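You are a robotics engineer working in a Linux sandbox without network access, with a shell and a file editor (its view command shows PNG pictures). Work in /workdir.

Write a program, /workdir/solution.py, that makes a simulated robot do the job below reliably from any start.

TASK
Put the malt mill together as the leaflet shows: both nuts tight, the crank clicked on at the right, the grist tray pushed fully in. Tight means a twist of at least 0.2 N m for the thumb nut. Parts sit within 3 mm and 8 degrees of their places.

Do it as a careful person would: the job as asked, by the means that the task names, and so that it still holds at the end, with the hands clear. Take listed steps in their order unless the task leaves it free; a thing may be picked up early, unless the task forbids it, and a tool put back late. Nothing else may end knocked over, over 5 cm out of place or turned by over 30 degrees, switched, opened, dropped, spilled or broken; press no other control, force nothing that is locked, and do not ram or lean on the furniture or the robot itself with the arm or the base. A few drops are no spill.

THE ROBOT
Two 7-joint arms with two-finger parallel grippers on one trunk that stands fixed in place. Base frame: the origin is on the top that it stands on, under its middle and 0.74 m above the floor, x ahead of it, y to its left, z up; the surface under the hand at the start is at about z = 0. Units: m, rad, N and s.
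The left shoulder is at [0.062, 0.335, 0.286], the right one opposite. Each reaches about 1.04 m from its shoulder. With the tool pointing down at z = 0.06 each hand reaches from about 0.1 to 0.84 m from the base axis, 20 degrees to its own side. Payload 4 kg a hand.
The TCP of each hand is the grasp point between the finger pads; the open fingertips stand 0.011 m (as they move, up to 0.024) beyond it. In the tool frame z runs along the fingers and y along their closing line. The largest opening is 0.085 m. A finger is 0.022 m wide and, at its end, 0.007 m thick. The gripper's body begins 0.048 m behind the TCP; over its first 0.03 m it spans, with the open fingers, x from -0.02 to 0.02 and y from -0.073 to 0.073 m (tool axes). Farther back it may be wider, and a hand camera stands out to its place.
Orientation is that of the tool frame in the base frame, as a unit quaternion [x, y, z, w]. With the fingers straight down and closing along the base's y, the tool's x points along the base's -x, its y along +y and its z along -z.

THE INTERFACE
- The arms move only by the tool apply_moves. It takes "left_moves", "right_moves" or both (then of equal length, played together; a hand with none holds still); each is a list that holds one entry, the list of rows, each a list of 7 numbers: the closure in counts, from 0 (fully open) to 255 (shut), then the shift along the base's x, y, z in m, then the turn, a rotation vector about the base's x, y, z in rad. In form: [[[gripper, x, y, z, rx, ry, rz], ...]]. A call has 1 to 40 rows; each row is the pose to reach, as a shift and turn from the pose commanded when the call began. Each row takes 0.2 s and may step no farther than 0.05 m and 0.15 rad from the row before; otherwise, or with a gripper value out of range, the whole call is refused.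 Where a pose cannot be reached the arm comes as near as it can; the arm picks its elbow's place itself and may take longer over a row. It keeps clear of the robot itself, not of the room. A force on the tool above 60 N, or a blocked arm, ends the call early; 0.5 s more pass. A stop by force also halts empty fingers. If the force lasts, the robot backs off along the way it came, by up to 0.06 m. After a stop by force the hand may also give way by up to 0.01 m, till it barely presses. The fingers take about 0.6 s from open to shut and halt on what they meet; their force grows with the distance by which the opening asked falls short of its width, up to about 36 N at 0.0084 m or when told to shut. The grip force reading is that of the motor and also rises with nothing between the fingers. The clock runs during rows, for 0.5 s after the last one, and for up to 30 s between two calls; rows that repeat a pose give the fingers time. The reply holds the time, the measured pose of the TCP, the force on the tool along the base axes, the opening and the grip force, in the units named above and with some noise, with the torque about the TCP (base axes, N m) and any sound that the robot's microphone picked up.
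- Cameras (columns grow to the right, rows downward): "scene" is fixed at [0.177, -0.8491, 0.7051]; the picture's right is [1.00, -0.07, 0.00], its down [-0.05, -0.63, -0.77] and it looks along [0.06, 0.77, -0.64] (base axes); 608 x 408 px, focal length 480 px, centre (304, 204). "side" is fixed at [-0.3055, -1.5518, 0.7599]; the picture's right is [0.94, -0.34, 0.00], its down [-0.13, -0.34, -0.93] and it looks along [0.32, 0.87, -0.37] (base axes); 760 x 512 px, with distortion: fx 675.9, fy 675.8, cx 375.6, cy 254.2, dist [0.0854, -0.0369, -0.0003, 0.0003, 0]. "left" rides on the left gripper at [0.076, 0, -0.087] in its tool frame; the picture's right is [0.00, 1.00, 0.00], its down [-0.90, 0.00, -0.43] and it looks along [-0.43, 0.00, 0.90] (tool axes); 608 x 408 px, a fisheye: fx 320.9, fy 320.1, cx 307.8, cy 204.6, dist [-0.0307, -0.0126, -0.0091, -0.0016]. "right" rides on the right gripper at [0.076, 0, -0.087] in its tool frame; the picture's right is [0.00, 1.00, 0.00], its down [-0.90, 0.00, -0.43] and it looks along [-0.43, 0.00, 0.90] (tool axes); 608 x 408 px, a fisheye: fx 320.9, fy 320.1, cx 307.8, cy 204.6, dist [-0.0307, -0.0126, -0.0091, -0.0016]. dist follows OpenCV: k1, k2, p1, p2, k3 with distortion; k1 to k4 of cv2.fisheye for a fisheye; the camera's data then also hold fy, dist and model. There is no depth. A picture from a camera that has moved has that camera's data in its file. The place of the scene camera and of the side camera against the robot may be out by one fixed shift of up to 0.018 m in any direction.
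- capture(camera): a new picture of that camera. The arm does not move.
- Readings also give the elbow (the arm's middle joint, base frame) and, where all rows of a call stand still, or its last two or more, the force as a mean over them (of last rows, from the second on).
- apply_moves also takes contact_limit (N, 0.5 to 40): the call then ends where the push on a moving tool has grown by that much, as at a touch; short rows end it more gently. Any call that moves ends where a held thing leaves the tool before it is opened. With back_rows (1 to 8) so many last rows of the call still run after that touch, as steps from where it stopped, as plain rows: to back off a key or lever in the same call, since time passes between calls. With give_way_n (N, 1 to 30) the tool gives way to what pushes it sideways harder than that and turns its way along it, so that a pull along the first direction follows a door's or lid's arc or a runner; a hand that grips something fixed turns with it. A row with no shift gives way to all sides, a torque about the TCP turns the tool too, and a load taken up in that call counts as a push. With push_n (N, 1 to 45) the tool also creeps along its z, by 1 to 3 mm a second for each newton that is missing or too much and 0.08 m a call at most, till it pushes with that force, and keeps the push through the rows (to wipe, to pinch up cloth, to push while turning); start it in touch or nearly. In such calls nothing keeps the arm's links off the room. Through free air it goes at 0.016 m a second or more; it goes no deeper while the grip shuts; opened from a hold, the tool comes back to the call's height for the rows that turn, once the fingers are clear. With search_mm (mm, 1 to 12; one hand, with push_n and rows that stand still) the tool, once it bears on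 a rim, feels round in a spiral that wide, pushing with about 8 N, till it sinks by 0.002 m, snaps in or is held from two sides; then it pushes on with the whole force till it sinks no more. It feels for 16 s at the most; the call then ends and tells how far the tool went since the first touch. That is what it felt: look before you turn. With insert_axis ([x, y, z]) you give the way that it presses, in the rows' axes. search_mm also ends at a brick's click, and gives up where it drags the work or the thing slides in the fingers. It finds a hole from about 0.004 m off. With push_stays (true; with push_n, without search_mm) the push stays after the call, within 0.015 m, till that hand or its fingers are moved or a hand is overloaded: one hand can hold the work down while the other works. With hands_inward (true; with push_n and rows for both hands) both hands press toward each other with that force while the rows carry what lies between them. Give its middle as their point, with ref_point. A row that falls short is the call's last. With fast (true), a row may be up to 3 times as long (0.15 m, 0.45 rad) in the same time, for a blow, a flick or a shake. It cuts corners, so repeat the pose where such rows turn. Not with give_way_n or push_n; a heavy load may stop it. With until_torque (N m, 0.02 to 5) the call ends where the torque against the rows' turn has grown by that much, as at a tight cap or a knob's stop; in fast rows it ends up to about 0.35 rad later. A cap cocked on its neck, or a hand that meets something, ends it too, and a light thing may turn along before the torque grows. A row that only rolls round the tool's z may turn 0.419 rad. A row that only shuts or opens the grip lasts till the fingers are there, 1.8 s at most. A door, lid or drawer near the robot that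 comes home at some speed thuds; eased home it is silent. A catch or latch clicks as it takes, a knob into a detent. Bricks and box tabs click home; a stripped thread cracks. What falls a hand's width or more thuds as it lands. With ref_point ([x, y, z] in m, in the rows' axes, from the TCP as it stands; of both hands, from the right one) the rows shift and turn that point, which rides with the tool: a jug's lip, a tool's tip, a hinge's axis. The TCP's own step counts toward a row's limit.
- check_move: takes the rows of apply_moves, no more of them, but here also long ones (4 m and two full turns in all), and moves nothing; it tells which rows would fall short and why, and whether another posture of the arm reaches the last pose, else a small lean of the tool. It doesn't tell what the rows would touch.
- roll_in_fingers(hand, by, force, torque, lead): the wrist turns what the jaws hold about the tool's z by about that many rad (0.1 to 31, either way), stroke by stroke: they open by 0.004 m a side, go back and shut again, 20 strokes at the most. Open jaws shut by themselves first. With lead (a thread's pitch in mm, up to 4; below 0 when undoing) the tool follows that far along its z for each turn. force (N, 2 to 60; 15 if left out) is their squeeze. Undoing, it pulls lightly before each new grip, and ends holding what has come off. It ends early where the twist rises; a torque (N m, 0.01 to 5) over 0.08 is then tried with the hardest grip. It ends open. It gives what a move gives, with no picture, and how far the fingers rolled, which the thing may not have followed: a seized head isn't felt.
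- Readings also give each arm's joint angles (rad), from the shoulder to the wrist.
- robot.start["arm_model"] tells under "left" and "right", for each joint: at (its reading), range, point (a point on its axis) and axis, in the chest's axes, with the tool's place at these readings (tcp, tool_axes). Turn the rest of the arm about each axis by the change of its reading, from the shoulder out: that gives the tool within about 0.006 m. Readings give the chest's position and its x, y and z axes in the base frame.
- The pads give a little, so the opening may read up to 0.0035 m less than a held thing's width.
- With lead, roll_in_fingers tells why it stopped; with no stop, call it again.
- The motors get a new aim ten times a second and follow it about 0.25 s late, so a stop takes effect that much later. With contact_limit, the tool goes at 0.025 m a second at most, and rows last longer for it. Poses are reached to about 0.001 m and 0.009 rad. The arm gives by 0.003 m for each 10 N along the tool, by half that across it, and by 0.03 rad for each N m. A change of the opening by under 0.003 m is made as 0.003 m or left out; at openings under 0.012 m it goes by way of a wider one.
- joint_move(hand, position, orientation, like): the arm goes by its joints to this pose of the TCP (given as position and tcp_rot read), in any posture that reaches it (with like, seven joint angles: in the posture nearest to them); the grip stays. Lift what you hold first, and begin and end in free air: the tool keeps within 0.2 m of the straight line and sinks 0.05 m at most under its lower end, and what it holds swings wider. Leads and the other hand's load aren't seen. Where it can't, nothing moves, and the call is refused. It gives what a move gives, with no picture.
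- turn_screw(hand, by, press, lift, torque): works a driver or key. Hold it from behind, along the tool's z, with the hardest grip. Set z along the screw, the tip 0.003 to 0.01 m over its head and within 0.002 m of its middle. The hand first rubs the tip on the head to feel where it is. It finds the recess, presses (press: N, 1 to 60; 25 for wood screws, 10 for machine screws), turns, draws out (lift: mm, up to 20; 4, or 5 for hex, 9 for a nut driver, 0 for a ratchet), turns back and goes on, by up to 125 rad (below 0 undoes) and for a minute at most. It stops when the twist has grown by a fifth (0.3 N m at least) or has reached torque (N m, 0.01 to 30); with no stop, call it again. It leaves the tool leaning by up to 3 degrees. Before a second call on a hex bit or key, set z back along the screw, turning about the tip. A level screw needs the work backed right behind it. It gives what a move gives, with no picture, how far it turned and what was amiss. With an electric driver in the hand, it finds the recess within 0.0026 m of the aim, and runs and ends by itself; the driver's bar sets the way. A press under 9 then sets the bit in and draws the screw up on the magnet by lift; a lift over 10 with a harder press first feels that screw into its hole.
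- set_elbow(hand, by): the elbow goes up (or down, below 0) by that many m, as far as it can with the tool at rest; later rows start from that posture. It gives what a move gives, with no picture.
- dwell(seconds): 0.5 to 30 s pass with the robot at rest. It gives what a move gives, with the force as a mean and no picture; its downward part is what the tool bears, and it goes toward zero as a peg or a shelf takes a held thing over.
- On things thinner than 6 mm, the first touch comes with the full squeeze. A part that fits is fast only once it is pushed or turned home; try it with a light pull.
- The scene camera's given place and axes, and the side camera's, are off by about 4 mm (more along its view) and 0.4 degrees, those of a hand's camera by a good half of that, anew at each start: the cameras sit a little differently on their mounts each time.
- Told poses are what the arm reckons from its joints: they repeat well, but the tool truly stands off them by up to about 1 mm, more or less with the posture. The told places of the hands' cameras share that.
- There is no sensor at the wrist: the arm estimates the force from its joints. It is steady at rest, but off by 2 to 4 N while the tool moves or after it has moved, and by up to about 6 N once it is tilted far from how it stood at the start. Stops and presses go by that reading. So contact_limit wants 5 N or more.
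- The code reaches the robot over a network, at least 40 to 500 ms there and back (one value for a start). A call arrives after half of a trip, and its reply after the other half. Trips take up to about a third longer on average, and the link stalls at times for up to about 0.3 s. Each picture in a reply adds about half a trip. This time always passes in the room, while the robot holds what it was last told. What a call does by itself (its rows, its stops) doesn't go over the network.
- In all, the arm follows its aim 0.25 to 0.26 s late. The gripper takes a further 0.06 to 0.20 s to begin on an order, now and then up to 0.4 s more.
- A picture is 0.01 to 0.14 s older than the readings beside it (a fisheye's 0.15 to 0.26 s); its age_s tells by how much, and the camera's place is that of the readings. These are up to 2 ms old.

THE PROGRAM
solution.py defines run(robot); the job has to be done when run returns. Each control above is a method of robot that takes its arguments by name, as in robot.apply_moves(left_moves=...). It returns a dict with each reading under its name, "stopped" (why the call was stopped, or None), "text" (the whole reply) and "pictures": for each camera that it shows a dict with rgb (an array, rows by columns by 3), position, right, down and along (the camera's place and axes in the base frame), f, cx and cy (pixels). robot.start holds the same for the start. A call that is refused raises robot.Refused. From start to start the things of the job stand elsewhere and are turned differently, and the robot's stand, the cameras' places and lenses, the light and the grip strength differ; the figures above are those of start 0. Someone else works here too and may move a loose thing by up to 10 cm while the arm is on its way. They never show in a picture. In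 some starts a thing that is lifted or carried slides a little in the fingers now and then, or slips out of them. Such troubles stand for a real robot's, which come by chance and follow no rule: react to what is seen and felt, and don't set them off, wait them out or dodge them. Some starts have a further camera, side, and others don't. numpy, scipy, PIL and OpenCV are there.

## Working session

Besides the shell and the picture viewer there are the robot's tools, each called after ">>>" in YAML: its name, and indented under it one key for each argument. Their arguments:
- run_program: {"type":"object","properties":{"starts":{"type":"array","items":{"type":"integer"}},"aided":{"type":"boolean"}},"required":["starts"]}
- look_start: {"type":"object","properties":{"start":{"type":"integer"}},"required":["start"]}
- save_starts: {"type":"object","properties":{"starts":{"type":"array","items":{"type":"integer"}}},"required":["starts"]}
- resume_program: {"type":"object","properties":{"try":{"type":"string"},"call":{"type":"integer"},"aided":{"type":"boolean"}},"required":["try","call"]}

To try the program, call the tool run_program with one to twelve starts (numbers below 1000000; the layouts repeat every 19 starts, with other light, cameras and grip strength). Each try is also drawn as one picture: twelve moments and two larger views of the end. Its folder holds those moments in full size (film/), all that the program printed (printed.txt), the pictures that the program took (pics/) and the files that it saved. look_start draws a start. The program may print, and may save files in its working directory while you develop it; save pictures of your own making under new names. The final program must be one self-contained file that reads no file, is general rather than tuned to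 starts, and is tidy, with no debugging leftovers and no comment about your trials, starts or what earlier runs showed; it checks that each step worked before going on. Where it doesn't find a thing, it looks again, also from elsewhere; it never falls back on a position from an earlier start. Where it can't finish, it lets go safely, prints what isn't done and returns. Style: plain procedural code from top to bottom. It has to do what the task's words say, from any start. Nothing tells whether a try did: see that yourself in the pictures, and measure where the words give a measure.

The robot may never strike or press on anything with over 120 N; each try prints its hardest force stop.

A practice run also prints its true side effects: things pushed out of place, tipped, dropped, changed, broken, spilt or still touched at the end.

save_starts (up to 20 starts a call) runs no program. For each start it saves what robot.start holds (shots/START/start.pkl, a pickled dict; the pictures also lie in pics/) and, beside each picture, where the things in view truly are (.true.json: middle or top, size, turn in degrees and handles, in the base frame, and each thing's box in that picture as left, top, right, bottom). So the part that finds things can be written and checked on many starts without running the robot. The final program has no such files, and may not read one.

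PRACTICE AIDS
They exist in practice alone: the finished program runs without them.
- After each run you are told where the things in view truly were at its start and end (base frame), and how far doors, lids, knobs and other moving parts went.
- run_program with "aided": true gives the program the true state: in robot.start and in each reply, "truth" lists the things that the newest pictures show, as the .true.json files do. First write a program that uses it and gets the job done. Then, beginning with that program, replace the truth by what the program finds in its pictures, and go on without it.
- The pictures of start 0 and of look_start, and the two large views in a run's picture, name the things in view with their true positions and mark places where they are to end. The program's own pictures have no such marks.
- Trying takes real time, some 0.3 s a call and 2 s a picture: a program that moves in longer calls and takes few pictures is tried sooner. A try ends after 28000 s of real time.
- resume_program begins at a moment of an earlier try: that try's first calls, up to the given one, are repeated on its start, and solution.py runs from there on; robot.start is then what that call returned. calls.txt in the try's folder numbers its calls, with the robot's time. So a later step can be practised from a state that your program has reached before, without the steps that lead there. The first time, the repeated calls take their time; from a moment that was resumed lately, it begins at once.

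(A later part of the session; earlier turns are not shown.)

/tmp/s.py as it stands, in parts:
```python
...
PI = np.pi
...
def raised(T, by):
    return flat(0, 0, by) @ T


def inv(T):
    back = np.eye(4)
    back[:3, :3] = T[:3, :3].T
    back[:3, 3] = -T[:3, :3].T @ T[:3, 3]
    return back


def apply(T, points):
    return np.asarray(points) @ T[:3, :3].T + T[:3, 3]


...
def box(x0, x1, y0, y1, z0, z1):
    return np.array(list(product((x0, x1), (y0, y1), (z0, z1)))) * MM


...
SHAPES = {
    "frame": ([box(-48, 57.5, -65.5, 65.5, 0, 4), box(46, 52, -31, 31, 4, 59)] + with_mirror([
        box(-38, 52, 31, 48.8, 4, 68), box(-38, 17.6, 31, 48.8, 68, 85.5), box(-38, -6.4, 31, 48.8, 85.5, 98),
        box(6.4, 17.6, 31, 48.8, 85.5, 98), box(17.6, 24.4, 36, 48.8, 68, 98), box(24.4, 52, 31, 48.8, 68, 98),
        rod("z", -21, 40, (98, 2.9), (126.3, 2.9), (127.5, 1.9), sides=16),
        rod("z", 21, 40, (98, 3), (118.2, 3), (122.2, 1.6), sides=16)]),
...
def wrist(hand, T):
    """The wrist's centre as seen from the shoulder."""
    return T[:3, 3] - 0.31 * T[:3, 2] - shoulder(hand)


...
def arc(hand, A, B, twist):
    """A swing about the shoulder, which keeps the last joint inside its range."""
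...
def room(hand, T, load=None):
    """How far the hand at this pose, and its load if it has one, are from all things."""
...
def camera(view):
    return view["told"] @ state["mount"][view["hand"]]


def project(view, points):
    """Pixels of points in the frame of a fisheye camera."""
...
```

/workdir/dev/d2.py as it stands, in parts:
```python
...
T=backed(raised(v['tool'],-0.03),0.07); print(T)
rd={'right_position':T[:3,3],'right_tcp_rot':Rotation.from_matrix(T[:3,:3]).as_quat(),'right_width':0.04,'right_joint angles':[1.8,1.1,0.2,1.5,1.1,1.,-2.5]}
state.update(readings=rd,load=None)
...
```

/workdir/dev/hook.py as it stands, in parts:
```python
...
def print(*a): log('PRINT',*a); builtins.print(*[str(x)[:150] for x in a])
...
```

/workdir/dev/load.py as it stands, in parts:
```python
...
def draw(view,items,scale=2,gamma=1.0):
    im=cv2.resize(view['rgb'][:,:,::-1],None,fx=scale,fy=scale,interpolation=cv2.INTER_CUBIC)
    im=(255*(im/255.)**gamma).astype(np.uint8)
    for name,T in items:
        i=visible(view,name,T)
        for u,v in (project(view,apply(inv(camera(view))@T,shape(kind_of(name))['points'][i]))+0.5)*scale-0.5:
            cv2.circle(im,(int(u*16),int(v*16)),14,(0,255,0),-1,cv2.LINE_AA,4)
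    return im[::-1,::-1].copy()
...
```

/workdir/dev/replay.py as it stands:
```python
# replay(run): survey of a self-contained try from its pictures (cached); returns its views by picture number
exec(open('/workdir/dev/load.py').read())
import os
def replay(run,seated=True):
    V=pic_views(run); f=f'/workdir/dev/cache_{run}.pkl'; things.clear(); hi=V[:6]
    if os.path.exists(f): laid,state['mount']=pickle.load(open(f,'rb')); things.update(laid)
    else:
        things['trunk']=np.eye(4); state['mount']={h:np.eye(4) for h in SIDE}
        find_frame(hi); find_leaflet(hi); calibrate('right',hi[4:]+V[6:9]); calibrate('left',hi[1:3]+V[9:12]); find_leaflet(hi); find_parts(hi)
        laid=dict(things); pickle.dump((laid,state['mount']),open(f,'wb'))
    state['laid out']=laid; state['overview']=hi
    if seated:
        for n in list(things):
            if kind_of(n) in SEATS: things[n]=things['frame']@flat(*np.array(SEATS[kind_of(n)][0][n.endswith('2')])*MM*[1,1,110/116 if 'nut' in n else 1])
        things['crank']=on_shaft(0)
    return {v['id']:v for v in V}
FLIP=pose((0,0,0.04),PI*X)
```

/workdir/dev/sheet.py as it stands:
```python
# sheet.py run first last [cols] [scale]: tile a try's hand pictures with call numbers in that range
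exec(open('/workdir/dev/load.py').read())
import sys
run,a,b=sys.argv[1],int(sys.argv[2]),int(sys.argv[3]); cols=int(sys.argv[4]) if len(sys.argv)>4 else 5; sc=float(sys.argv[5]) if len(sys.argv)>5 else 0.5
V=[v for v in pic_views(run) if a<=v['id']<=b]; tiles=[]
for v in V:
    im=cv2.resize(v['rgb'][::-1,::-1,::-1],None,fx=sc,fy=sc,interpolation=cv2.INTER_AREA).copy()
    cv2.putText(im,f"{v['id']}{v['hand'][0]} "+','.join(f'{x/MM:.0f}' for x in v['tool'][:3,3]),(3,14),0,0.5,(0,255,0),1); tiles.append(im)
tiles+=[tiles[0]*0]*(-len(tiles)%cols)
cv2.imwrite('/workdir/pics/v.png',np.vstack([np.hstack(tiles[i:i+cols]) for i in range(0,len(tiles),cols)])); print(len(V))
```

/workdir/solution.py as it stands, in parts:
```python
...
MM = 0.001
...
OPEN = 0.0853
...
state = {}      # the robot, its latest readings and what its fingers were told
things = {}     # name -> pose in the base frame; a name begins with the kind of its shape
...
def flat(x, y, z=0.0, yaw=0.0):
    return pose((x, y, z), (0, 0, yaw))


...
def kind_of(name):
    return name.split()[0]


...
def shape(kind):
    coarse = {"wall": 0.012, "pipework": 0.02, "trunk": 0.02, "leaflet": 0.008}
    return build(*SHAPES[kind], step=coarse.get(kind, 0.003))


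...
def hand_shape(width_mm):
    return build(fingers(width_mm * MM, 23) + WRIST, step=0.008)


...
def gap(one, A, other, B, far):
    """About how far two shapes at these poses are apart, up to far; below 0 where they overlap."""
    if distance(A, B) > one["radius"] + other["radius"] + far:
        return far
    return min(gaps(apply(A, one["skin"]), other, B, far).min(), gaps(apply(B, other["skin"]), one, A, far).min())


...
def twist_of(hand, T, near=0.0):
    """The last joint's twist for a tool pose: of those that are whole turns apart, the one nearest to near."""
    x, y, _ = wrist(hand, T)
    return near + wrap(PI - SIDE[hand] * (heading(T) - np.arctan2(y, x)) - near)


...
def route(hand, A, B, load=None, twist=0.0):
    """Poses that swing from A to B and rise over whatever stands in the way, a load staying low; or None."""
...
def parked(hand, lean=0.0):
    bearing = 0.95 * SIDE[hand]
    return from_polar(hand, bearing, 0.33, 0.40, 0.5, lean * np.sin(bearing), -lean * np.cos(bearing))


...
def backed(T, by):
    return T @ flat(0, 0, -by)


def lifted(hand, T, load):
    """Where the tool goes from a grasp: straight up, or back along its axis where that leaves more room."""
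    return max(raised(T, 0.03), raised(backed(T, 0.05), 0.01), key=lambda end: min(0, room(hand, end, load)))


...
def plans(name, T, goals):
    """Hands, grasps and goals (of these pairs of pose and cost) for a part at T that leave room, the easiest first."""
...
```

```bash
cd /workdir; cat > /tmp/t31.py <<'EOF'
exec(open('/workdir/dev/replay.py').read())
V=replay('048_start255')
state.update(busy='right',load=None,readings={'left_width':OPEN,'right_width':OPEN})
name='tray'
def clearance(body, T, but=(), far=0.03):
    return min(gap(body, T, shape(kind_of(n)), things[n], far) for n in things if n not in but)
def each(T,w=8): return {n:round(gap(hand_shape(w),T,shape(kind_of(n)),things[n],0.03)/MM,1) for n in things if n!='tray' and gap(hand_shape(w),T,shape(kind_of(n)),things[n],0.03)<0.03}
for z in (0.013,):
  for T in (flat(0.29,0.21),):
    things['tray']=T
    goals=[(things['frame']@flat(-0.027,0,z),0)]; off=-0.072*X
    n=0
    for hand,way,goal in plans(name,things[name],goals):
        take,put=things[name]@way['tool'],goal@way['tool']; above=flat(*off)@put; load={**way,'name':name}
        a=route(hand,lifted(hand,take,load),above,load,twist_of(hand,take)); b=route(hand,backed(put,0.07),parked(hand),twist=twist_of(hand,put))
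        print(z,hand,round(way['cost'],2),way['open'],'put',put[:3,3].round(3),put[:3,2].round(2),put[:3,0].round(2),'tw',round(twist_of(hand,take),2),round(twist_of(hand,put),2),'above',each(above),'put',each(put),bool(a),bool(b))
        n+=1
        if n>12: break
    print('n',n)
EOF
python3 /tmp/t31.py; diff <(sed -n '/^def slide_in/,/^def push_home/p' dev/solution_042.py) <(sed -n '/^def slide_in/,/^def push_home/p' solution.py); grep -n '"trunk"' -A3 dev/solution_042.py | head; python3 dev/sheet.py 042_start236 430 900 6 0.45
```

```text
0.013 right 0.0 28 put [0.211 0.019 0.051] [ 0.  0. -1.] [-1. -0.  0.] tw 1.87 1.97 above {'trunk': np.float64(-13.9)} put {'frame': np.float64(15.1), 'hopper': np.float64(2.5), 'guard': np.float64(6.5), 'roller': np.float64(22.1), 'cap 1': np.float64(19.4), 'cap 2': np.float64(19.4), 'nut 1': np.float64(5.5), 'nut 2': np.float64(5.5)} True True
0.013 right 0.0 28 put [0.208 0.019 0.051] [ 0.2   0.   -0.98] [-0.98 -0.   -0.2 ] tw 1.76 1.81 above {'trunk': np.float64(-29.1)} put {'frame': np.float64(18.4), 'hopper': np.float64(22.4), 'guard': np.float64(27.9), 'cap 1': np.float64(27.1), 'cap 2': np.float64(27.1), 'nut 1': np.float64(17.3), 'nut 2': np.float64(17.3)} False True
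0.013 right 0.4 28 put [0.211 0.019 0.055] [ 0.  0. -1.] [-1. -0.  0.] tw 1.87 1.97 above {'trunk': np.float64(-13.9)} put {'frame': np.float64(15.1), 'hopper': np.float64(2.5), 'guard': np.float64(6.5), 'roller': np.float64(25.1), 'cap 1': np.float64(23.4), 'cap 2': np.float64(23.4), 'nut 1': np.float64(9.3), 'nut 2': np.float64(9.3)} True True
0.013 right 0.4 28 put [0.208 0.019 0.055] [ 0.2   0.   -0.98] [-0.98 -0.   -0.2 ] tw 1.76 1.81 above {'trunk': np.float64(-29.9)} put {'frame': np.float64(19.9), 'hopper': np.float64(22.4), 'guard': np.float64(27.1), 'nut 1': np.float64(19.1), 'nut 2': np.float64(19.1)} False True
0.013 right 1.0 15 put [0.211 0.019 0.051] [ 0.  0. -1.] [-1. -0.  0.] tw 1.87 1.97 above {'trunk': np.float64(-13.9)} put {'frame': np.float64(15.1), 'hopper': np.float64(2.5), 'guard': np.float64(6.5), 'roller': np.float64(22.1), 'cap 1': np.float64(19.4), 'cap 2': np.float64(19.4), 'nut 1': np.float64(5.5), 'nut 2': np.float64(5.5)} True True
0.013 right 1.0 15 put [0.208 0.019 0.051] [ 0.2   0.   -0.98] [-0.98 -0.   -0.2 ] tw 1.76 1.81 above {'trunk': np.float64(-29.1)} put {'frame': np.float64(18.4), 'hopper': np.float64(22.4), 'guard': np.float64(27.9), 'cap 1': np.float64(27.1), 'cap 2': np.float64(27.1), 'nut 1': np.float64(17.3), 'nut 2': np.float64(17.3)} False True
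0.013 right 1.4 15 put [0.211 0.019 0.055] [ 0.  0. -1.] [-1. -0.  0.] tw 1.87 1.97 above {'trunk': np.float64(-13.9)} put {'frame': np.float64(15.1), 'hopper': np.float64(2.5), 'guard': np.float64(6.5), 'roller': np.float64(25.1), 'cap 1': np.float64(23.4), 'cap 2': np.float64(23.4), 'nut 1': np.float64(9.3), 'nut 2': np.float64(9.3)} True True
0.013 right 1.4 15 put [0.208 0.019 0.055] [ 0.2   0.   -0.98] [-0.98 -0.   -0.2 ] tw 1.76 1.81 above {'trunk': np.float64(-29.9)} put {'frame': np.float64(19.9), 'hopper': np.float64(22.4), 'guard': np.float64(27.1), 'nut 1': np.float64(19.1), 'nut 2': np.float64(19.1)} False True
n 8
4c4
<     hand, goal = take(name, [(things["frame"] @ flat(-0.027, 0, 0.01), 0)], off)
---
>     hand, goal = take(name, [(things["frame"] @ flat(-0.027, 0, 0.013), 0)], off)
6c6
<     push(hand, tool(hand), -Z, 0.018)
---
>     push(hand, tool(hand), -Z, 0.021)
153:    "trunk": (with_mirror([rod("z", 62, 335, (0, 52), (240, 52), sides=12),
154-                           rod("z", 62, 335, (240, 75), (450, 75), sides=12)])
155-              + [rod("z", 0, 0, (0, 50), (150, 50), sides=12)], []),
156-}
--
193:    coarse = {"wall": 0.012, "pipework": 0.02, "trunk": 0.02, "leaflet": 0.008}
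194-    return build(*SHAPES[kind], step=coarse.get(kind, 0.003))
195-
196-
--
3
```

View /workdir/pics/v.png

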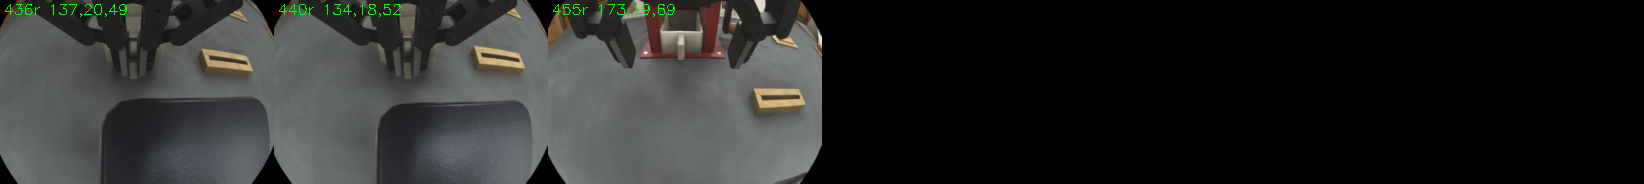

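```bash
cd /workdir; cat > /tmp/t32.py <<'EOF'
exec(open('/workdir/dev/replay.py').read())
V=replay('048_start255')
tiles=[]
for i in (602,616,455,631):
    im=draw(V[i],[('trunk',np.eye(4))],scale=1.5)
    tiles.append(im)
cv2.imwrite('/workdir/pics/v.png',np.vstack([np.hstack(tiles[:2]),np.hstack(tiles[2:])]))
EOF
python3 /tmp/t32.py
```

```text
(no output)
```

View /workdir/pics/v.png

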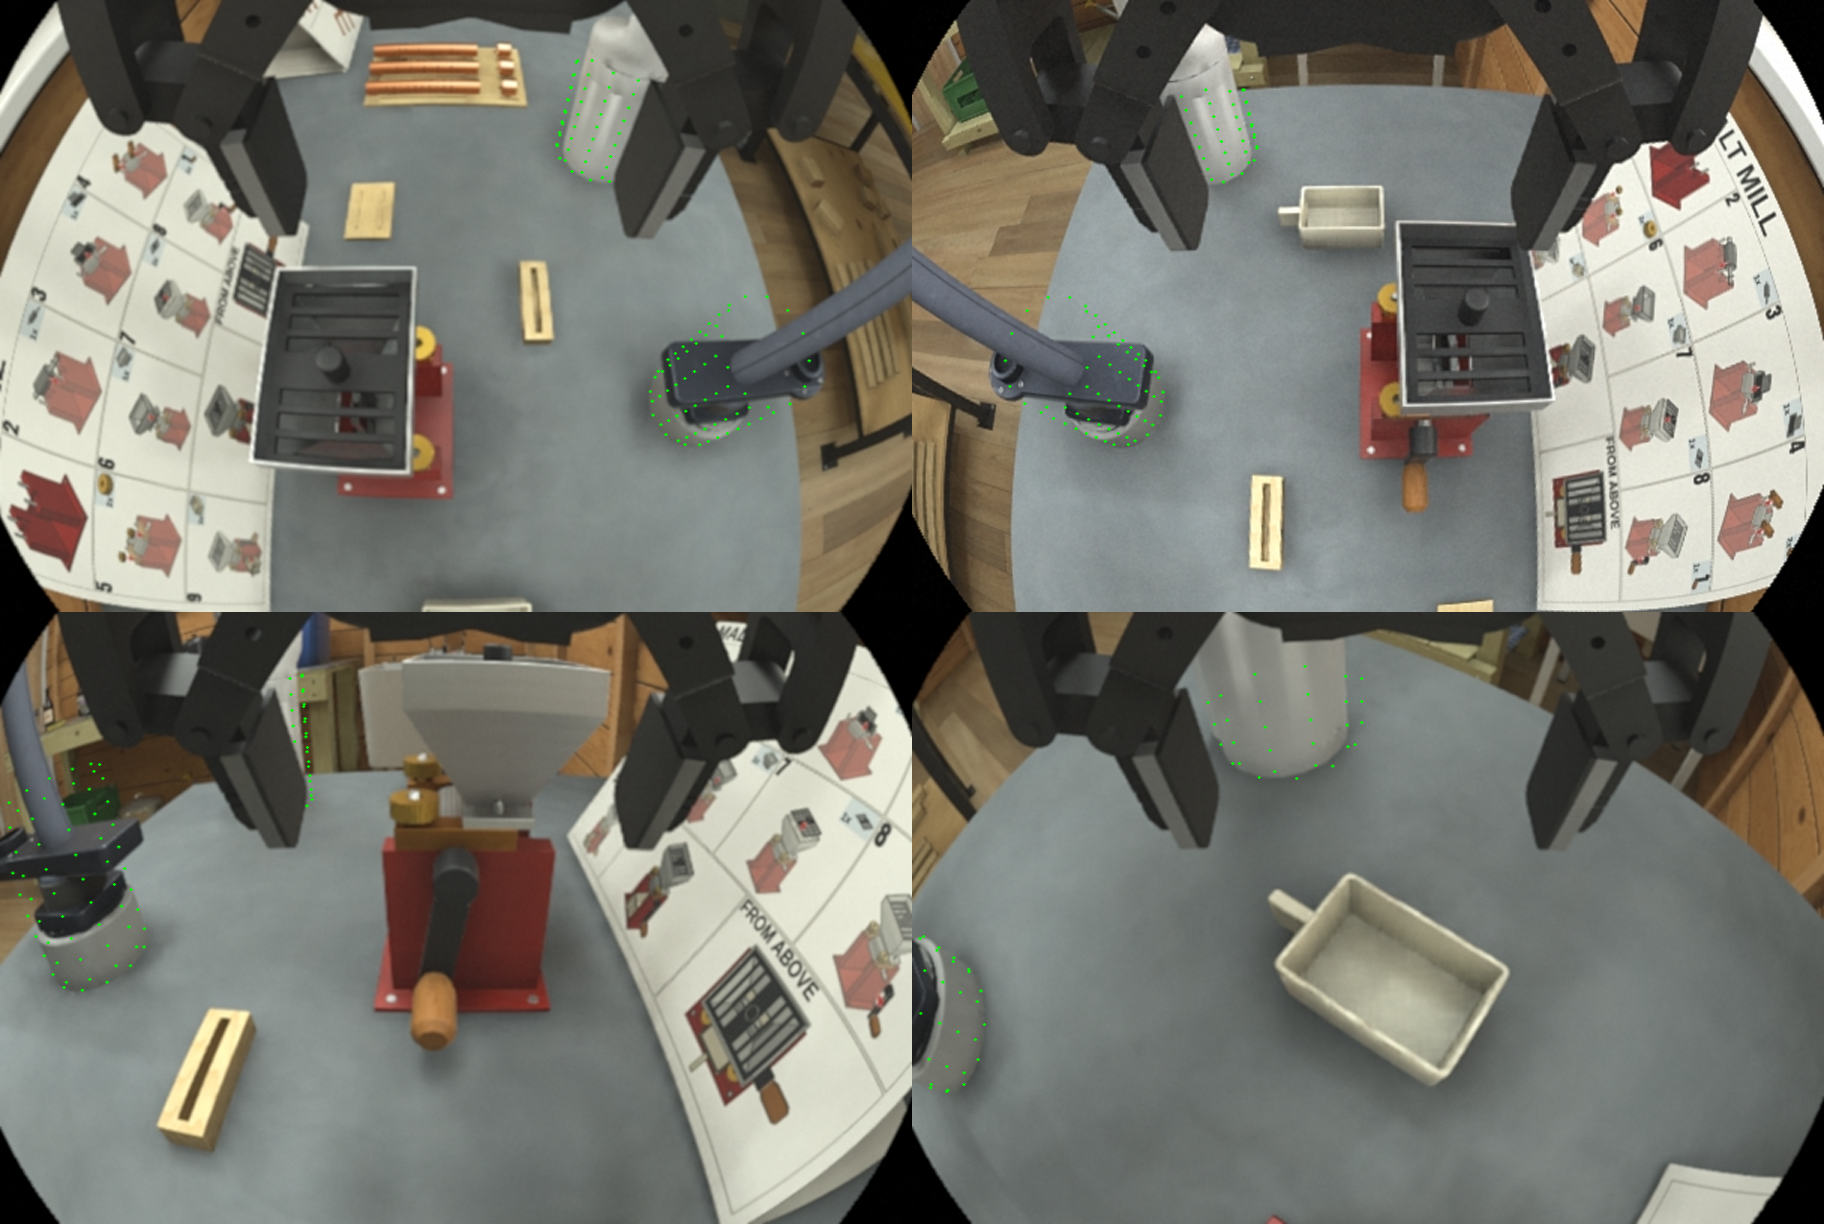

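```bash
cd /workdir; cat > /tmp/t33.py <<'EOF'
exec(open('/workdir/dev/replay.py').read())
V=replay('048_start255')
from scipy.optimize import least_squares
def px(v,p):
    u,w=project(v,apply(inv(camera(v)),np.array([p])))[0]
    return np.array([608-1-u,408-1-w])*1.5
def tri(obs):
    r=least_squares(lambda p:np.concatenate([px(V[i],p)-np.array(q) for i,q in obs]),[0.05,0,0.1]); return r.x.round(4),np.abs(r.fun).max().round(1)
print(tri([(602,(668,345)),(616,(231,404)),(455,(140,232))]))
print(tri([(602,(672,404)),(616,(236,345)),(455,(136,210))]))
print(tri([(602,(668,345)),(616,(231,404))]))
print(tri([(602,(672,404)),(616,(236,345))]))
tiles=[]
for zt in (0.09,0.1,0.11):
  SHAPES['blk']=([box(-90,55,-30,30,zt/MM-20,zt/MM)],[]); shape.cache_clear()
  row=[]
  for i,(x,y) in ((602,(600,260)),(616,(0,260)),(455,(0,130))):
    im=draw(V[i],[('blk',np.eye(4))],scale=3); row.append(im[2*y:2*y+440,2*x:2*x+600])
  tiles.append(np.hstack(row))
cv2.imwrite('/workdir/pics/v.png',np.vstack(tiles))
EOF
python3 /tmp/t33.py
```

```text
(array([ 0.085 , -0.0187,  0.1051]), np.float64(20.8))
(array([0.0721, 0.0251, 0.1013]), np.float64(3.8))
(array([ 0.0721, -0.025 ,  0.0986]), np.float64(3.3))
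(array([0.0728, 0.0259, 0.0994]), np.float64(0.8))
```

View /workdir/pics/v.png

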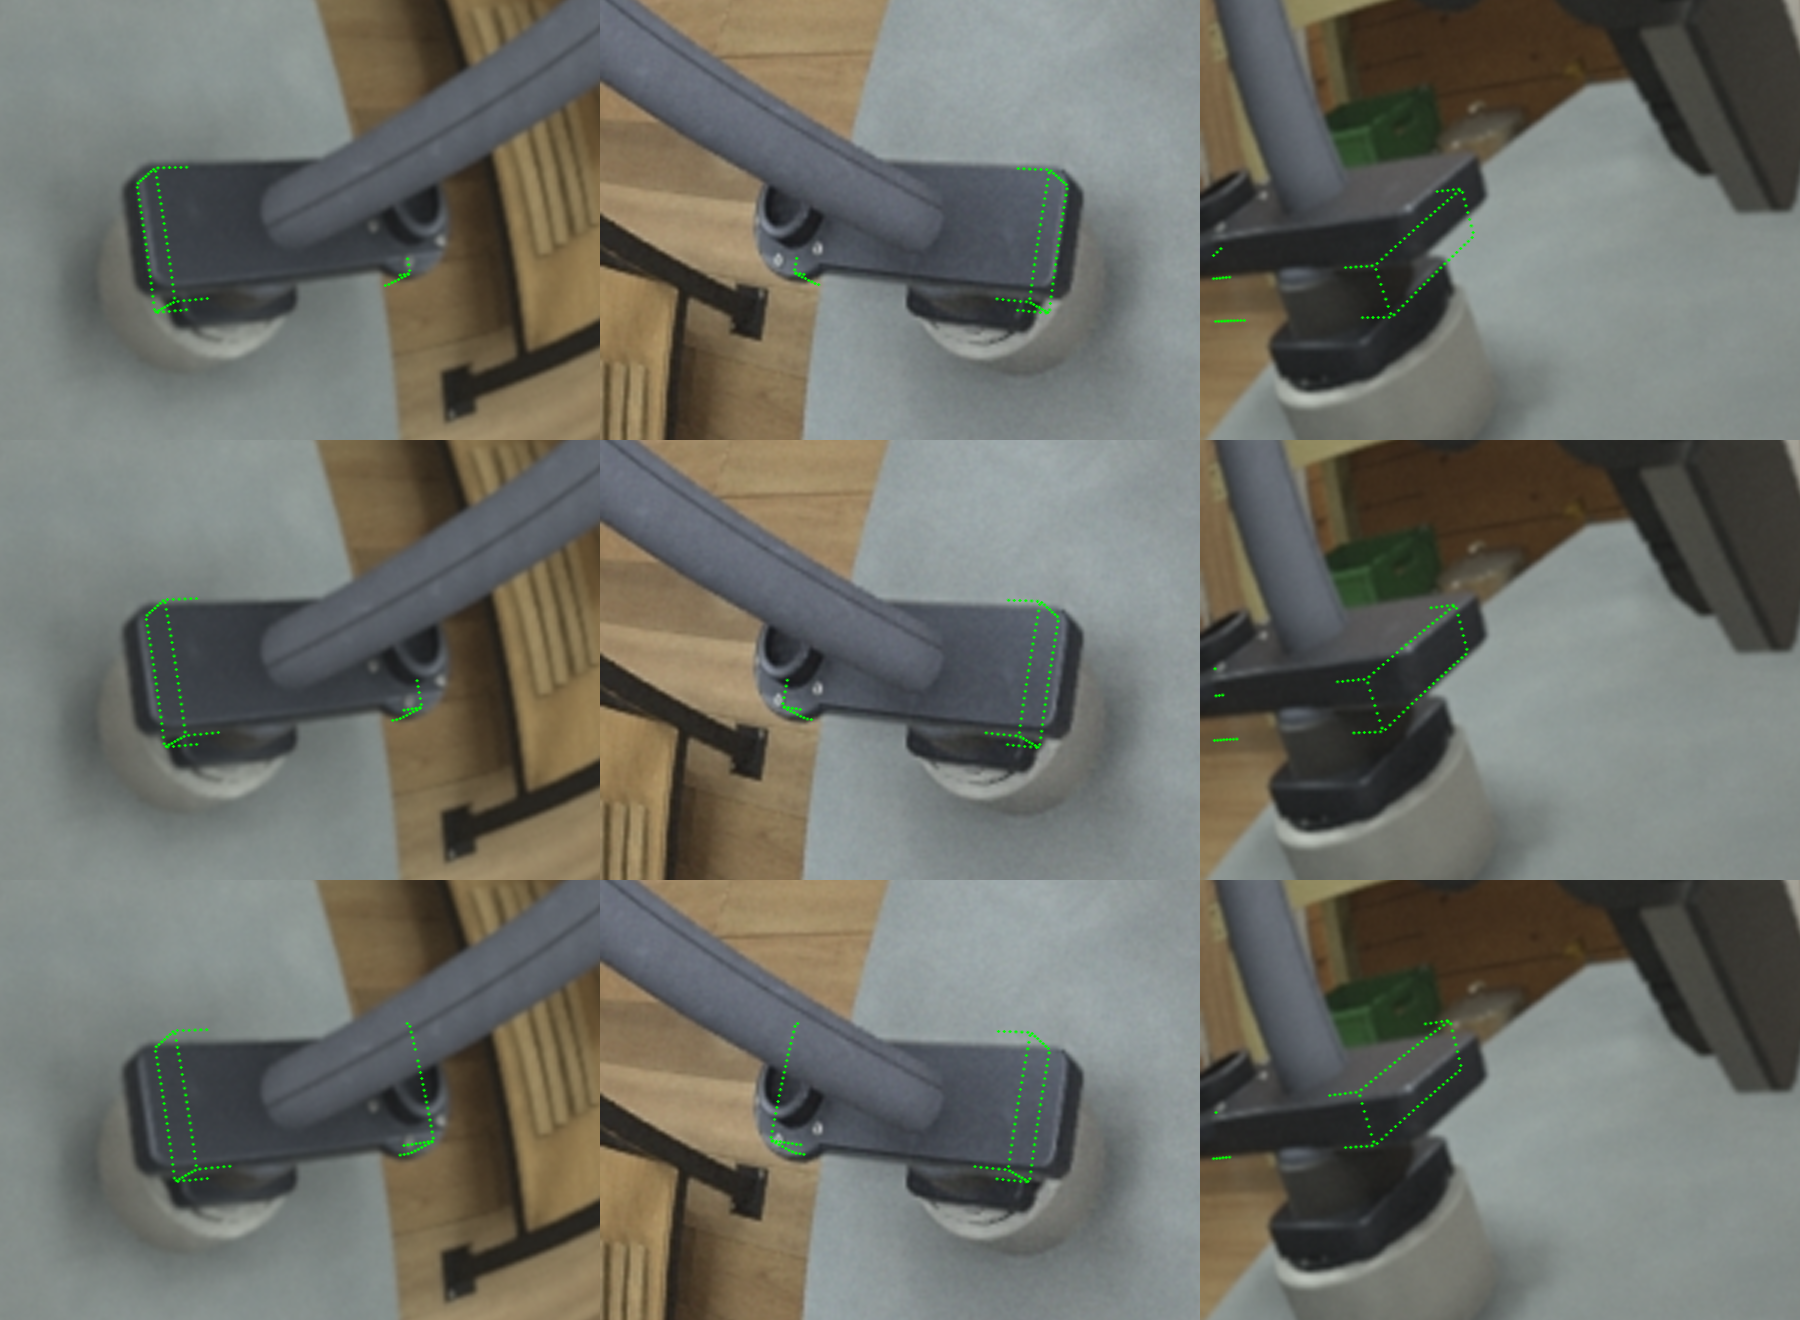

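```bash
cd /workdir; sed -n '212,235p' runs/041_start217/log.txt | cut -c1-260; sed -n '93,112p' runs/040_start198/log.txt | cut -c1-260; cat dev/hook.py; tail -22 runs/042_start236/calls.txt
```

```text
  choose tray of 1 cpu 1.2 checks 2 ('right', 'lean', 0, 0, 'to', '(270.2,19.2,10.0)', 0)
  pick t841.4 tray right cost 0.0 w8
    fit tray v[8] b0.61 d(0.8,2.3,0.0) r(0.0,0.0,0.0) at(289.4,203.6,0.0)
    apply t854.8 r p(247.1,245.4,38.7) F[-0.7, 0.5, -0.9] w27.5 q[ 1.   1.  -0.6  1.2  0.6  1.1  0.7] {} 
    width 0.008 grip 35.9
  bring t857.7 right
    fit tray v[9] m0.44 d(-3.3,1.1,3.1) r(0.4,-2.2,0.4) at(202.9,18.8,8.6)
    fit frame v[9] b0.00 d(0.0,0.0,0.0) r(0.0,0.0,0.0) at(297.2,19.2,-0.0)
    fit tray v[10] m0.49 d(-1.5,-0.2,0.5) r(0.6,1.7,-0.2) at(198.4,20.3,7.3)
    fit frame v[10] b0.00 d(0.0,0.0,0.0) r(0.0,0.0,0.0) at(297.2,19.2,-0.0)
    apply t875.0 r p(206.1,19.6,52.6) F[0.1, 2.5, -2.3] w8.0 q[ 0.7  0.7 -0.7  2.1  0.8  0.6  1.2] {} 
    apply t876.8 r p(206.6,19.3,42.6) F[1.7, 1.4, -2.0] w8.0 q[ 0.7  0.7 -0.7  2.1  0.8  0.6  1.2] {} touch
  release t876.8 right
PRINT slide_in True
persist t879.7 push_home tray
    apply t887.6 r p(212.9,18.6,39.5) F[-1.6, 1.5, -1.9] w0.0 q[ 0.9  0.7 -0.6  2.1  1.   0.6  0.9] {} touch
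  check_seat t889.5 right tray
    fit tray v[11] b0.57 d(-0.2,0.2,-0.7) r(-0.0,0.3,-0.2) at(298.1,19.4,3.3)
    fit frame v[11] b0.60 d(-0.0,1.4,0.1) r(0.0,0.0,-0.3) at(297.2,20.6,0.1)
PRINT push_home True
  free_hand t891.1
  choose tray of 1 cpu 1.3 checks 2 ('right', 'lean', 0, 0, 'to', '(269.8,21.1,10.0)', 0)
  pick t795.2 tray right cost 0.0 w8
    fit tray v[4] b0.59 d(1.1,0.3,0.0) r(0.0,0.0,-0.2) at(289.8,201.6,0.0)
    apply t809.4 r p(248.1,243.7,38.6) F[0.1, 0.3, 1.6] w27.9 q[ 1.   1.1 -0.7  1.2  0.7  1.1  0.7] {} 
    width 0.0079 grip 42.4
  bring t812.5 right
    fit tray v[5] m0.47 d(-1.9,1.1,0.8) r(0.0,-1.3,0.5) at(200.9,21.2,10.4)
    fit frame v[5] b0.00 d(0.0,0.0,0.0) r(0.0,0.0,0.0) at(296.8,21.1,-0.0)
    apply t826.8 r p(210.4,19.6,49.7) F[-0.4, 1.1, 1.0] w7.9 q[ 0.6  0.8 -0.8  2.   0.8  0.7  1.2] {} 
    apply t828.6 r p(210.4,20.4,42.6) F[-0.9, -0.7, 2.2] w7.9 q[ 0.6  0.8 -0.8  2.   0.9  0.7  1.2] {} touch
  release t828.6 right
PRINT slide_in True
persist t832.0 push_home tray
    apply t840.4 r p(212.2,21.6,39.3) F[-1.5, -1.3, 0.8] w0.0 q[ 0.9  0.7 -0.7  2.1  1.1  0.7  0.8] {} touch
  check_seat t842.3 right tray
    fit tray v[6] b0.56 d(1.8,-0.2,-0.6) r(-0.1,0.7,0.2) at(299.6,21.0,3.4)
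    fit frame v[6] b0.55 d(0.8,-0.5,0.3) r(0.0,0.0,0.1) at(297.6,20.7,0.3)
PRINT push_home True
  free_hand t843.8
# development wrapper: logs calls, fits and truth into log.txt, and keeps the views
exec(open('/workdir/dev/load.py').read())
import traceback,builtins,copy,os
LOG=open('log.txt','w'); VIEWS=[]; SNAP={}; NCALL=[0]; TRUTH={}; T0=time.time(); LIMIT=3000
class TimeUp(BaseException): pass
def log(*a): builtins.print(*a,file=LOG,flush=True)
def print(*a): log('PRINT',*a); builtins.print(*[str(x)[:150] for x in a])
def mm(v): return '('+','.join(f'{x/MM:.1f}' for x in v)+')'
def m0(v): return '('+','.join(f'{x/MM:.0f}' for x in v)+')'
def dg(v): return '('+','.join(f'{np.degrees(x):.1f}' for x in v)+')'
def middle_of(name,T): b=shape(kind_of(name)); return apply(T,(b['low']+b['high'])/2)
class Proxy:
    def __init__(s,r): s.r=r
    def __getattr__(s,k): return getattr(s.r,k)
    def capture(s,camera):
        r=s.r.capture(camera=camera)
        for t in r.get('truth',[]): TRUTH[t['name'],tuple(t['centre'])]=t
        return r
_call=call
def call(control,**a):
    if time.time()-T0>LIMIT: raise TimeUp
    r=_call(control,**a); NCALL[0]+=1
    h=a.get('hand') or ('left' if 'left_moves' in a else 'right')
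    if r['stopped'] or 'heard' in r or control=='roll_in_fingers' or 'contact_limit' in a or 'push_n' in a:
        ex={k:v for k,v in r.items() if not k.startswith(('left','right','chest','text','truth','pictures','stop','arm_model')) and k!='t'}
        log(f"    {control[:5]} t{r['t']} {h[0]} p{mm(r[h+'_position'])} F{r[h+'_force']} w{r[h+'_width']/MM:.1f} q{np.round(r[h+'_joint angles'],1)}",ex,'touch' if 'force on the tool changed' in (r['stopped'] or '') else (r['stopped'] or '')[:150])
        if 'search_mm' in a: log('      ',[l for l in r['text'].split('\n') if not l.startswith(('left','right','chest','t:'))])
    return r
_look=look
def look(hand):
    v=_look(hand); v['id']=len(VIEWS); v['t']=state['readings']['t']; v['fits']=[]; v['things']=dict(things); v['mount']=dict(state['mount'])
    VIEWS.append({**{k:x for k,x in v.items() if k not in('image','fresh')},'rgb':cv2.imencode('.png',v['rgb'])[1]})
    return v
_fit=fit; QUIET=[0]
def fit(name,views,T,spread,slack=0,axes=None):
    U,b=_fit(name,views,T,spread,slack,axes)
    if not QUIET[0]:
        A=pose(T[:3,3]) if axes is None else axes
        d=A[:3,:3].T@(U[:3,3]-T[:3,3]); r=A[:3,:3].T@turn_of(U@inv(T))
        log(f"    fit {name} v{[v['id'] for v in views]} b{b:.2f} d{mm(d)} r{dg(r)} at{mm(U[:3,3])}")
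        for v in views: v['fits'].append((name,T,U,b))
    return U,b
CASES=[]
def _quiet(f):
    def g(*a,**k):
        QUIET[0]+=1; n=len(VIEWS); old=dict(things); t0=time.process_time()
        try: r=f(*a,**k)
        finally: QUIET[0]-=1
        if f.__name__=='in_hand':
            T=things[a[0]]; U=r[1]; A=a[1]['tool']; a[1]['fits'].append((a[0],T,U,r[0]))
            log(f"    fit {a[0]} v[{a[1]['id']}] m{r[0]:.2f} d{mm(A[:3,:3].T@(U@inv(T)@A-A)[:3,3])} r{dg(A[:3,:3].T@turn_of(U@inv(T)))} at{mm(U[:3,3])}")
        if f.__name__=='find_parts': log('  parts',{n:mm(T[:2,3]) for n,T in things.items()})
        if f.__name__=='look_again' and any(things.get(n) is not old[n] for n in old): log('    moved',[(n,m0(old[n][:3,3]),n in things and m0(things[n][:3,3])) for n in old if things.get(n) is not old[n]])
        if f.__name__=='suspects': log('    suspects',[v['id'] for v in a[1]],[m0(p[0]) for p in r])
        if f.__name__=='closely':
            log('    closely',list(range(n,len(VIEWS))),m0(a[3]),round(r[0],2),r[1] is not None and (m0(middle_of(a[0],r[1])),tilt(r[1])),f'cpu {time.process_time()-t0:.0f}')
            [v['fits'].append((a[0],r[1],r[1],r[0])) for v in VIEWS[n:] if r[1] is not None]
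            CASES.append(dict(name=a[0],far=[v['id'] for v in a[1]],close=list(range(n,len(VIEWS))),last=a[2],place=a[3:],result=r,truth=truths(a[0])))
        return r
    return g
def truths(name): return [(t['centre'],t['yaw'],t['tilt']) for t in TRUTH.values() if kind_of(name) in t['name']]
def tilt(T): return round(np.degrees(np.arccos(np.clip(T[2,2],-1,1))))
for _n in ('in_hand','find_parts','find_frame','find_leaflet','suspects','closely','look_again'): globals()[_n]=_quiet(globals()[_n])
_find_again=find_again
def find_again(name):
    TRUTH.clear()
    try: _find_again(name)
    finally: log('    truth',truths(name))
_choose=choose; _feasible=feasible; NF=[0]
def feasible(*a): NF[0]+=1; return _feasible(*a)
def choose(name,goals,off,*a):
    t0=time.process_time(); n=NF[0]; r=_choose(name,goals,off,*a)
    log(f'  choose {name} of {len(goals)} cpu {time.process_time()-t0:.1f} checks {NF[0]-n}',r and (r[0],'lean',180-tilt(things[name]@r[1]['tool']),180-tilt(r[2]@r[1]['tool']),'to',mm(r[2][:3,3]),tilt(r[2])))
    return r
def _trace(f):
    def g(*a,**k):
        log(f"{'' if f.__name__=='persist' else '  '}{f.__name__} t{state['readings']['t']}",*[getattr(x,'__name__',x) for x in a if isinstance(x,str) or callable(x)],*[f"cost {x['cost']:.1f} w{x['width']/MM:.0f}" for x in a if isinstance(x,dict)])
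        if f.__name__ in('persist','take'): SNAP[state['readings']['t'],len(SNAP)]=(getattr(a[0],'__name__','take'),a[f.__name__=='persist'],dict(things),copy.deepcopy({k:v for k,v in state.items() if k not in('robot','readings','overview')}))
        try: r=f(*a,**k)
        except Exception as e:
            if f.__name__=='persist' or not isinstance(e,Stuck): log('EXC',repr(e),'' if isinstance(e,Stuck) else traceback.format_exc()[-700:])
            raise
        if f.__name__=='calibrate': log('    ',round(r,2),mm(things['frame'][:3,3]),mm(state['mount'][a[0]][:3,3]))
        if f.__name__=='pick': log('    width',reading(a[1],'width'),'grip',reading(a[1],'grip_force'))
        return r
    g.__name__=f.__name__
    return g
for _n in ('persist','take','pick','bring','release','set_down','check_seat','free_hand','find_again','calibrate','drag','put_aside'): globals()[_n]=_trace(globals()[_n])
_run=run
def run(robot):
    try: _run(Proxy(robot))
    except TimeUp: print('time is up')
    finally:
        log('END t',state['readings']['t'],'real',round(time.time()-T0),state['readings'].get('stops so far'))
        pickle.dump((VIEWS,SNAP,CASES),open('views.pkl','wb'))
389 821.6 s apply_moves
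390 821.7 s capture
391 823.0 s apply_moves
392 824.0 s apply_moves
393 825.1 s apply_moves
394 827.3 s apply_moves
395 841.6 s apply_moves
396 843.1 s apply_moves
397 844.2 s apply_moves
398 846.1 s apply_moves
399 847.1 s apply_moves
400 850.6 s apply_moves
401 853.9 s apply_moves
402 855.8 s apply_moves
403 857.2 s apply_moves
404 857.4 s capture
405 859.3 s apply_moves
406 865.3 s apply_moves
407 867.8 s apply_moves
408 868.9 s apply_moves
409 869.8 s joint_move
410 870.8 s apply_moves
```

```bash
cd /workdir; tail -28 runs/048_start255/calls.txt | tr '\n' ';'; cat > /tmp/t34.py <<'EOF'
exec(open('/workdir/dev/replay.py').read())
V=replay('048_start255')
state.update(busy='right',load=None,readings={'left_width':OPEN,'right_width':0.028})
things['tray']=flat(0.279,0.24,0,PI/4)@flat(0.0115,0)
def each(T,w=30): return {n:round(float(gap(hand_shape(w),T,shape(kind_of(n)),things[n],0.03))/MM,1) for n in things if gap(hand_shape(w),T,shape(kind_of(n)),things[n],0.03)<0.03}
A=raised(V[844]['tool'],0.04); hand='right'
print(A, twist_of(hand,A), each(A), np.linalg.norm(wrist(hand,A)))
A=raised(V[837]['tool'],0.0)
print(A, twist_of(hand,A), each(A), np.linalg.norm(wrist(hand,A)))
for A in (raised(V[844]['tool'],0.04),V[837]['tool']):
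  tw=twist_of(hand,A); B=parked(hand)
  print(bool(route(hand,A,B,None,tw)))
  across=[A]+arc(hand,A,raised(B,A[2,3]-B[2,3]),tw)
  for i,T in enumerate(across[:14]):
    print(i,T[:2,3].round(3),[round(room(hand,raised(T,l*0.02+0.02-T[2,3]))/MM) for l in range(5,23)])
EOF
python3 /tmp/t34.py; ls runs/048_start255/film
```

```text
827 1694.2 s apply_moves;828 1695.7 s apply_moves;829 1695.9 s capture;830 1697.2 s apply_moves;831 1698.9 s apply_moves;832 1701.7 s apply_moves;833 1703.0 s apply_moves;834 1704.7 s apply_moves;835 1707.6 s apply_moves;836 1707.7 s capture;837 1709.1 s apply_moves;838 1710.2 s apply_moves;839 1711.2 s apply_moves;840 1713.9 s apply_moves;841 1715.2 s apply_moves;842 1717.2 s apply_moves;843 1717.5 s check_move;844 1717.8 s check_move;845 1718.6 s check_move;846 1719.4 s check_move;847 1720.1 s check_move;848 1720.4 s check_move;849 1722.5 s apply_moves;850 1724.2 s apply_moves;851 1725.9 s apply_moves;852 1727.5 s apply_moves;853 1729.1 s apply_moves;854 1730.9 s apply_moves;[[ 0.7079  0.7062 -0.0074  0.2162]
 [ 0.7062 -0.708  -0.0064  0.2063]
 [-0.0098 -0.0007 -1.      0.1089]
 [ 0.      0.      0.      1.    ]] -0.5062306629129827 {} 0.5807592374261823
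[[ 1.      0.0021 -0.006   0.2316]
 [ 0.0021 -1.      0.0034  0.2115]
 [-0.006  -0.0034 -1.      0.128 ]
 [ 0.      0.      0.      1.    ]] -1.2641463232947228 {} 0.5916369605025307
True
0 [0.216 0.206] [30, 30, 30, 30, 30, 30, 30, 30, 30, 30, 30, 30, 30, 30, 30, 30, -1000, -1000]
1 [0.226 0.201] [30, 30, 30, 30, 30, 30, 30, 30, 30, 30, 30, 30, 30, 30, 30, 30, -1000, -1000]
2 [0.246 0.19 ] [27, 28, 30, 30, 30, 30, 30, 30, 30, 30, 30, 30, 30, 30, 30, 30, -1000, -1000]
3 [0.274 0.173] [11, 16, 21, 26, 30, 30, 30, 30, 30, 30, 30, 30, 30, 30, 30, 30, 30, -1000]
4 [0.3   0.154] [0, 4, 8, 13, 22, 30, 30, 30, 30, 30, 30, 30, 30, 30, 30, 30, 30, -1000]
5 [0.325 0.135] [-15, -10, -6, 2, 11, 19, 23, 30, 30, 30, 30, 30, 30, 30, 30, 30, 30, -1000]
6 [0.349 0.114] [-20, -20, -20, -7, -2, 2, 18, 30, 30, 30, 30, 30, 30, 30, 30, 30, 30, 30]
7 [0.37  0.092] [-15, -14, -8, -6, 0, 2, 18, 30, 30, 30, 30, 30, 30, 30, 30, 30, 30, 30]
8 [0.391 0.069] [-11, -11, -11, -7, 0, 2, 18, 30, 30, 30, 30, 30, 30, 30, 30, 30, 30, 30]
9 [0.409 0.045] [-6, -6, -5, 1, 10, 18, 21, 30, 30, 30, 30, 30, 30, 30, 30, 30, 30, 30]
10 [0.426 0.02 ] [0, 5, 8, 11, 19, 27, 27, 27, 27, 30, 30, 30, 30, 30, 30, 30, 30, 30]
11 [ 0.442 -0.006] [-4, 7, 14, 14, 14, 14, 14, 15, 15, 30, 30, 30, 30, 30, 30, 30, 30, 30]
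12 [ 0.455 -0.032] [-16, -6, 5, 3, 3, 3, 3, 3, 12, 30, 30, 30, 30, 30, 30, 30, 30, 30]
13 [ 0.467 -0.058] [-22, -15, -6, -11, -11, -11, -11, -8, 12, 30, 30, 30, 30, 30, 30, 30, 30, 30]
True
0 [0.232 0.212] [30, 30, 30, 30, 30, 30, 30, 30, 30, 30, 30, 30, 30, 30, 30, -1000, -1000, -1000]
1 [0.242 0.206] [30, 30, 30, 30, 30, 30, 30, 30, 30, 30, 30, 30, 30, 30, 30, -1000, -1000, -1000]
2 [0.261 0.194] [30, 30, 30, 30, 30, 30, 30, 30, 30, 30, 30, 30, 30, 30, 30, 30, -1000, -1000]
3 [0.289 0.176] [12, 16, 25, 30, 30, 30, 30, 30, 30, 30, 30, 30, 30, 30, 30, 30, -1000, -1000]
4 [0.314 0.157] [1, 6, 12, 18, 23, 30, 30, 30, 30, 30, 30, 30, 30, 30, 30, 30, 30, -1000]
5 [0.339 0.137] [-19, -12, -4, 3, 12, 20, 25, 30, 30, 30, 30, 30, 30, 30, 30, 30, 30, -1000]
6 [0.361 0.115] [-27, -27, -22, -5, 1, 4, 18, 30, 30, 30, 30, 30, 30, 30, 30, 30, 30, -1000]
7 [0.383 0.092] [-12, -12, -11, -7, 1, 2, 18, 30, 30, 30, 30, 30, 30, 30, 30, 30, 30, 30]
8 [0.402 0.068] [0, 3, 3, 7, 11, 20, 22, 30, 30, 30, 30, 30, 30, 30, 30, 30, 30, 30]
9 [0.42  0.044] [0, 15, 15, 15, 24, 30, 30, 30, 30, 30, 30, 30, 30, 30, 30, 30, 30, 30]
10 [0.437 0.019] [0, 11, 21, 24, 24, 24, 24, 24, 24, 30, 30, 30, 30, 30, 30, 30, 30, 30]
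11 [ 0.452 -0.007] [-13, -2, 8, 8, 8, 8, 8, 8, 12, 30, 30, 30, 30, 30, 30, 30, 30, 30]
12 [ 0.465 -0.034] [-22, -14, -3, -7, -7, -7, -7, -7, 12, 30, 30, 30, 30, 30, 30, 30, 30, 30]
13 [ 0.476 -0.06 ] [-21, -14, -9, -15, -20, -20, -20, -8, 12, 30, 30, 30, 30, 30, 30, 30, 30, 30]
00_0s.png
01_57s.png
02_97s.png
03_171s.png
04_246s.png
05_404s.png
06_566s.png
07_856s.png
08_1006s.png
09_1249s.png
10_1463s.png
11_1731s.png
```

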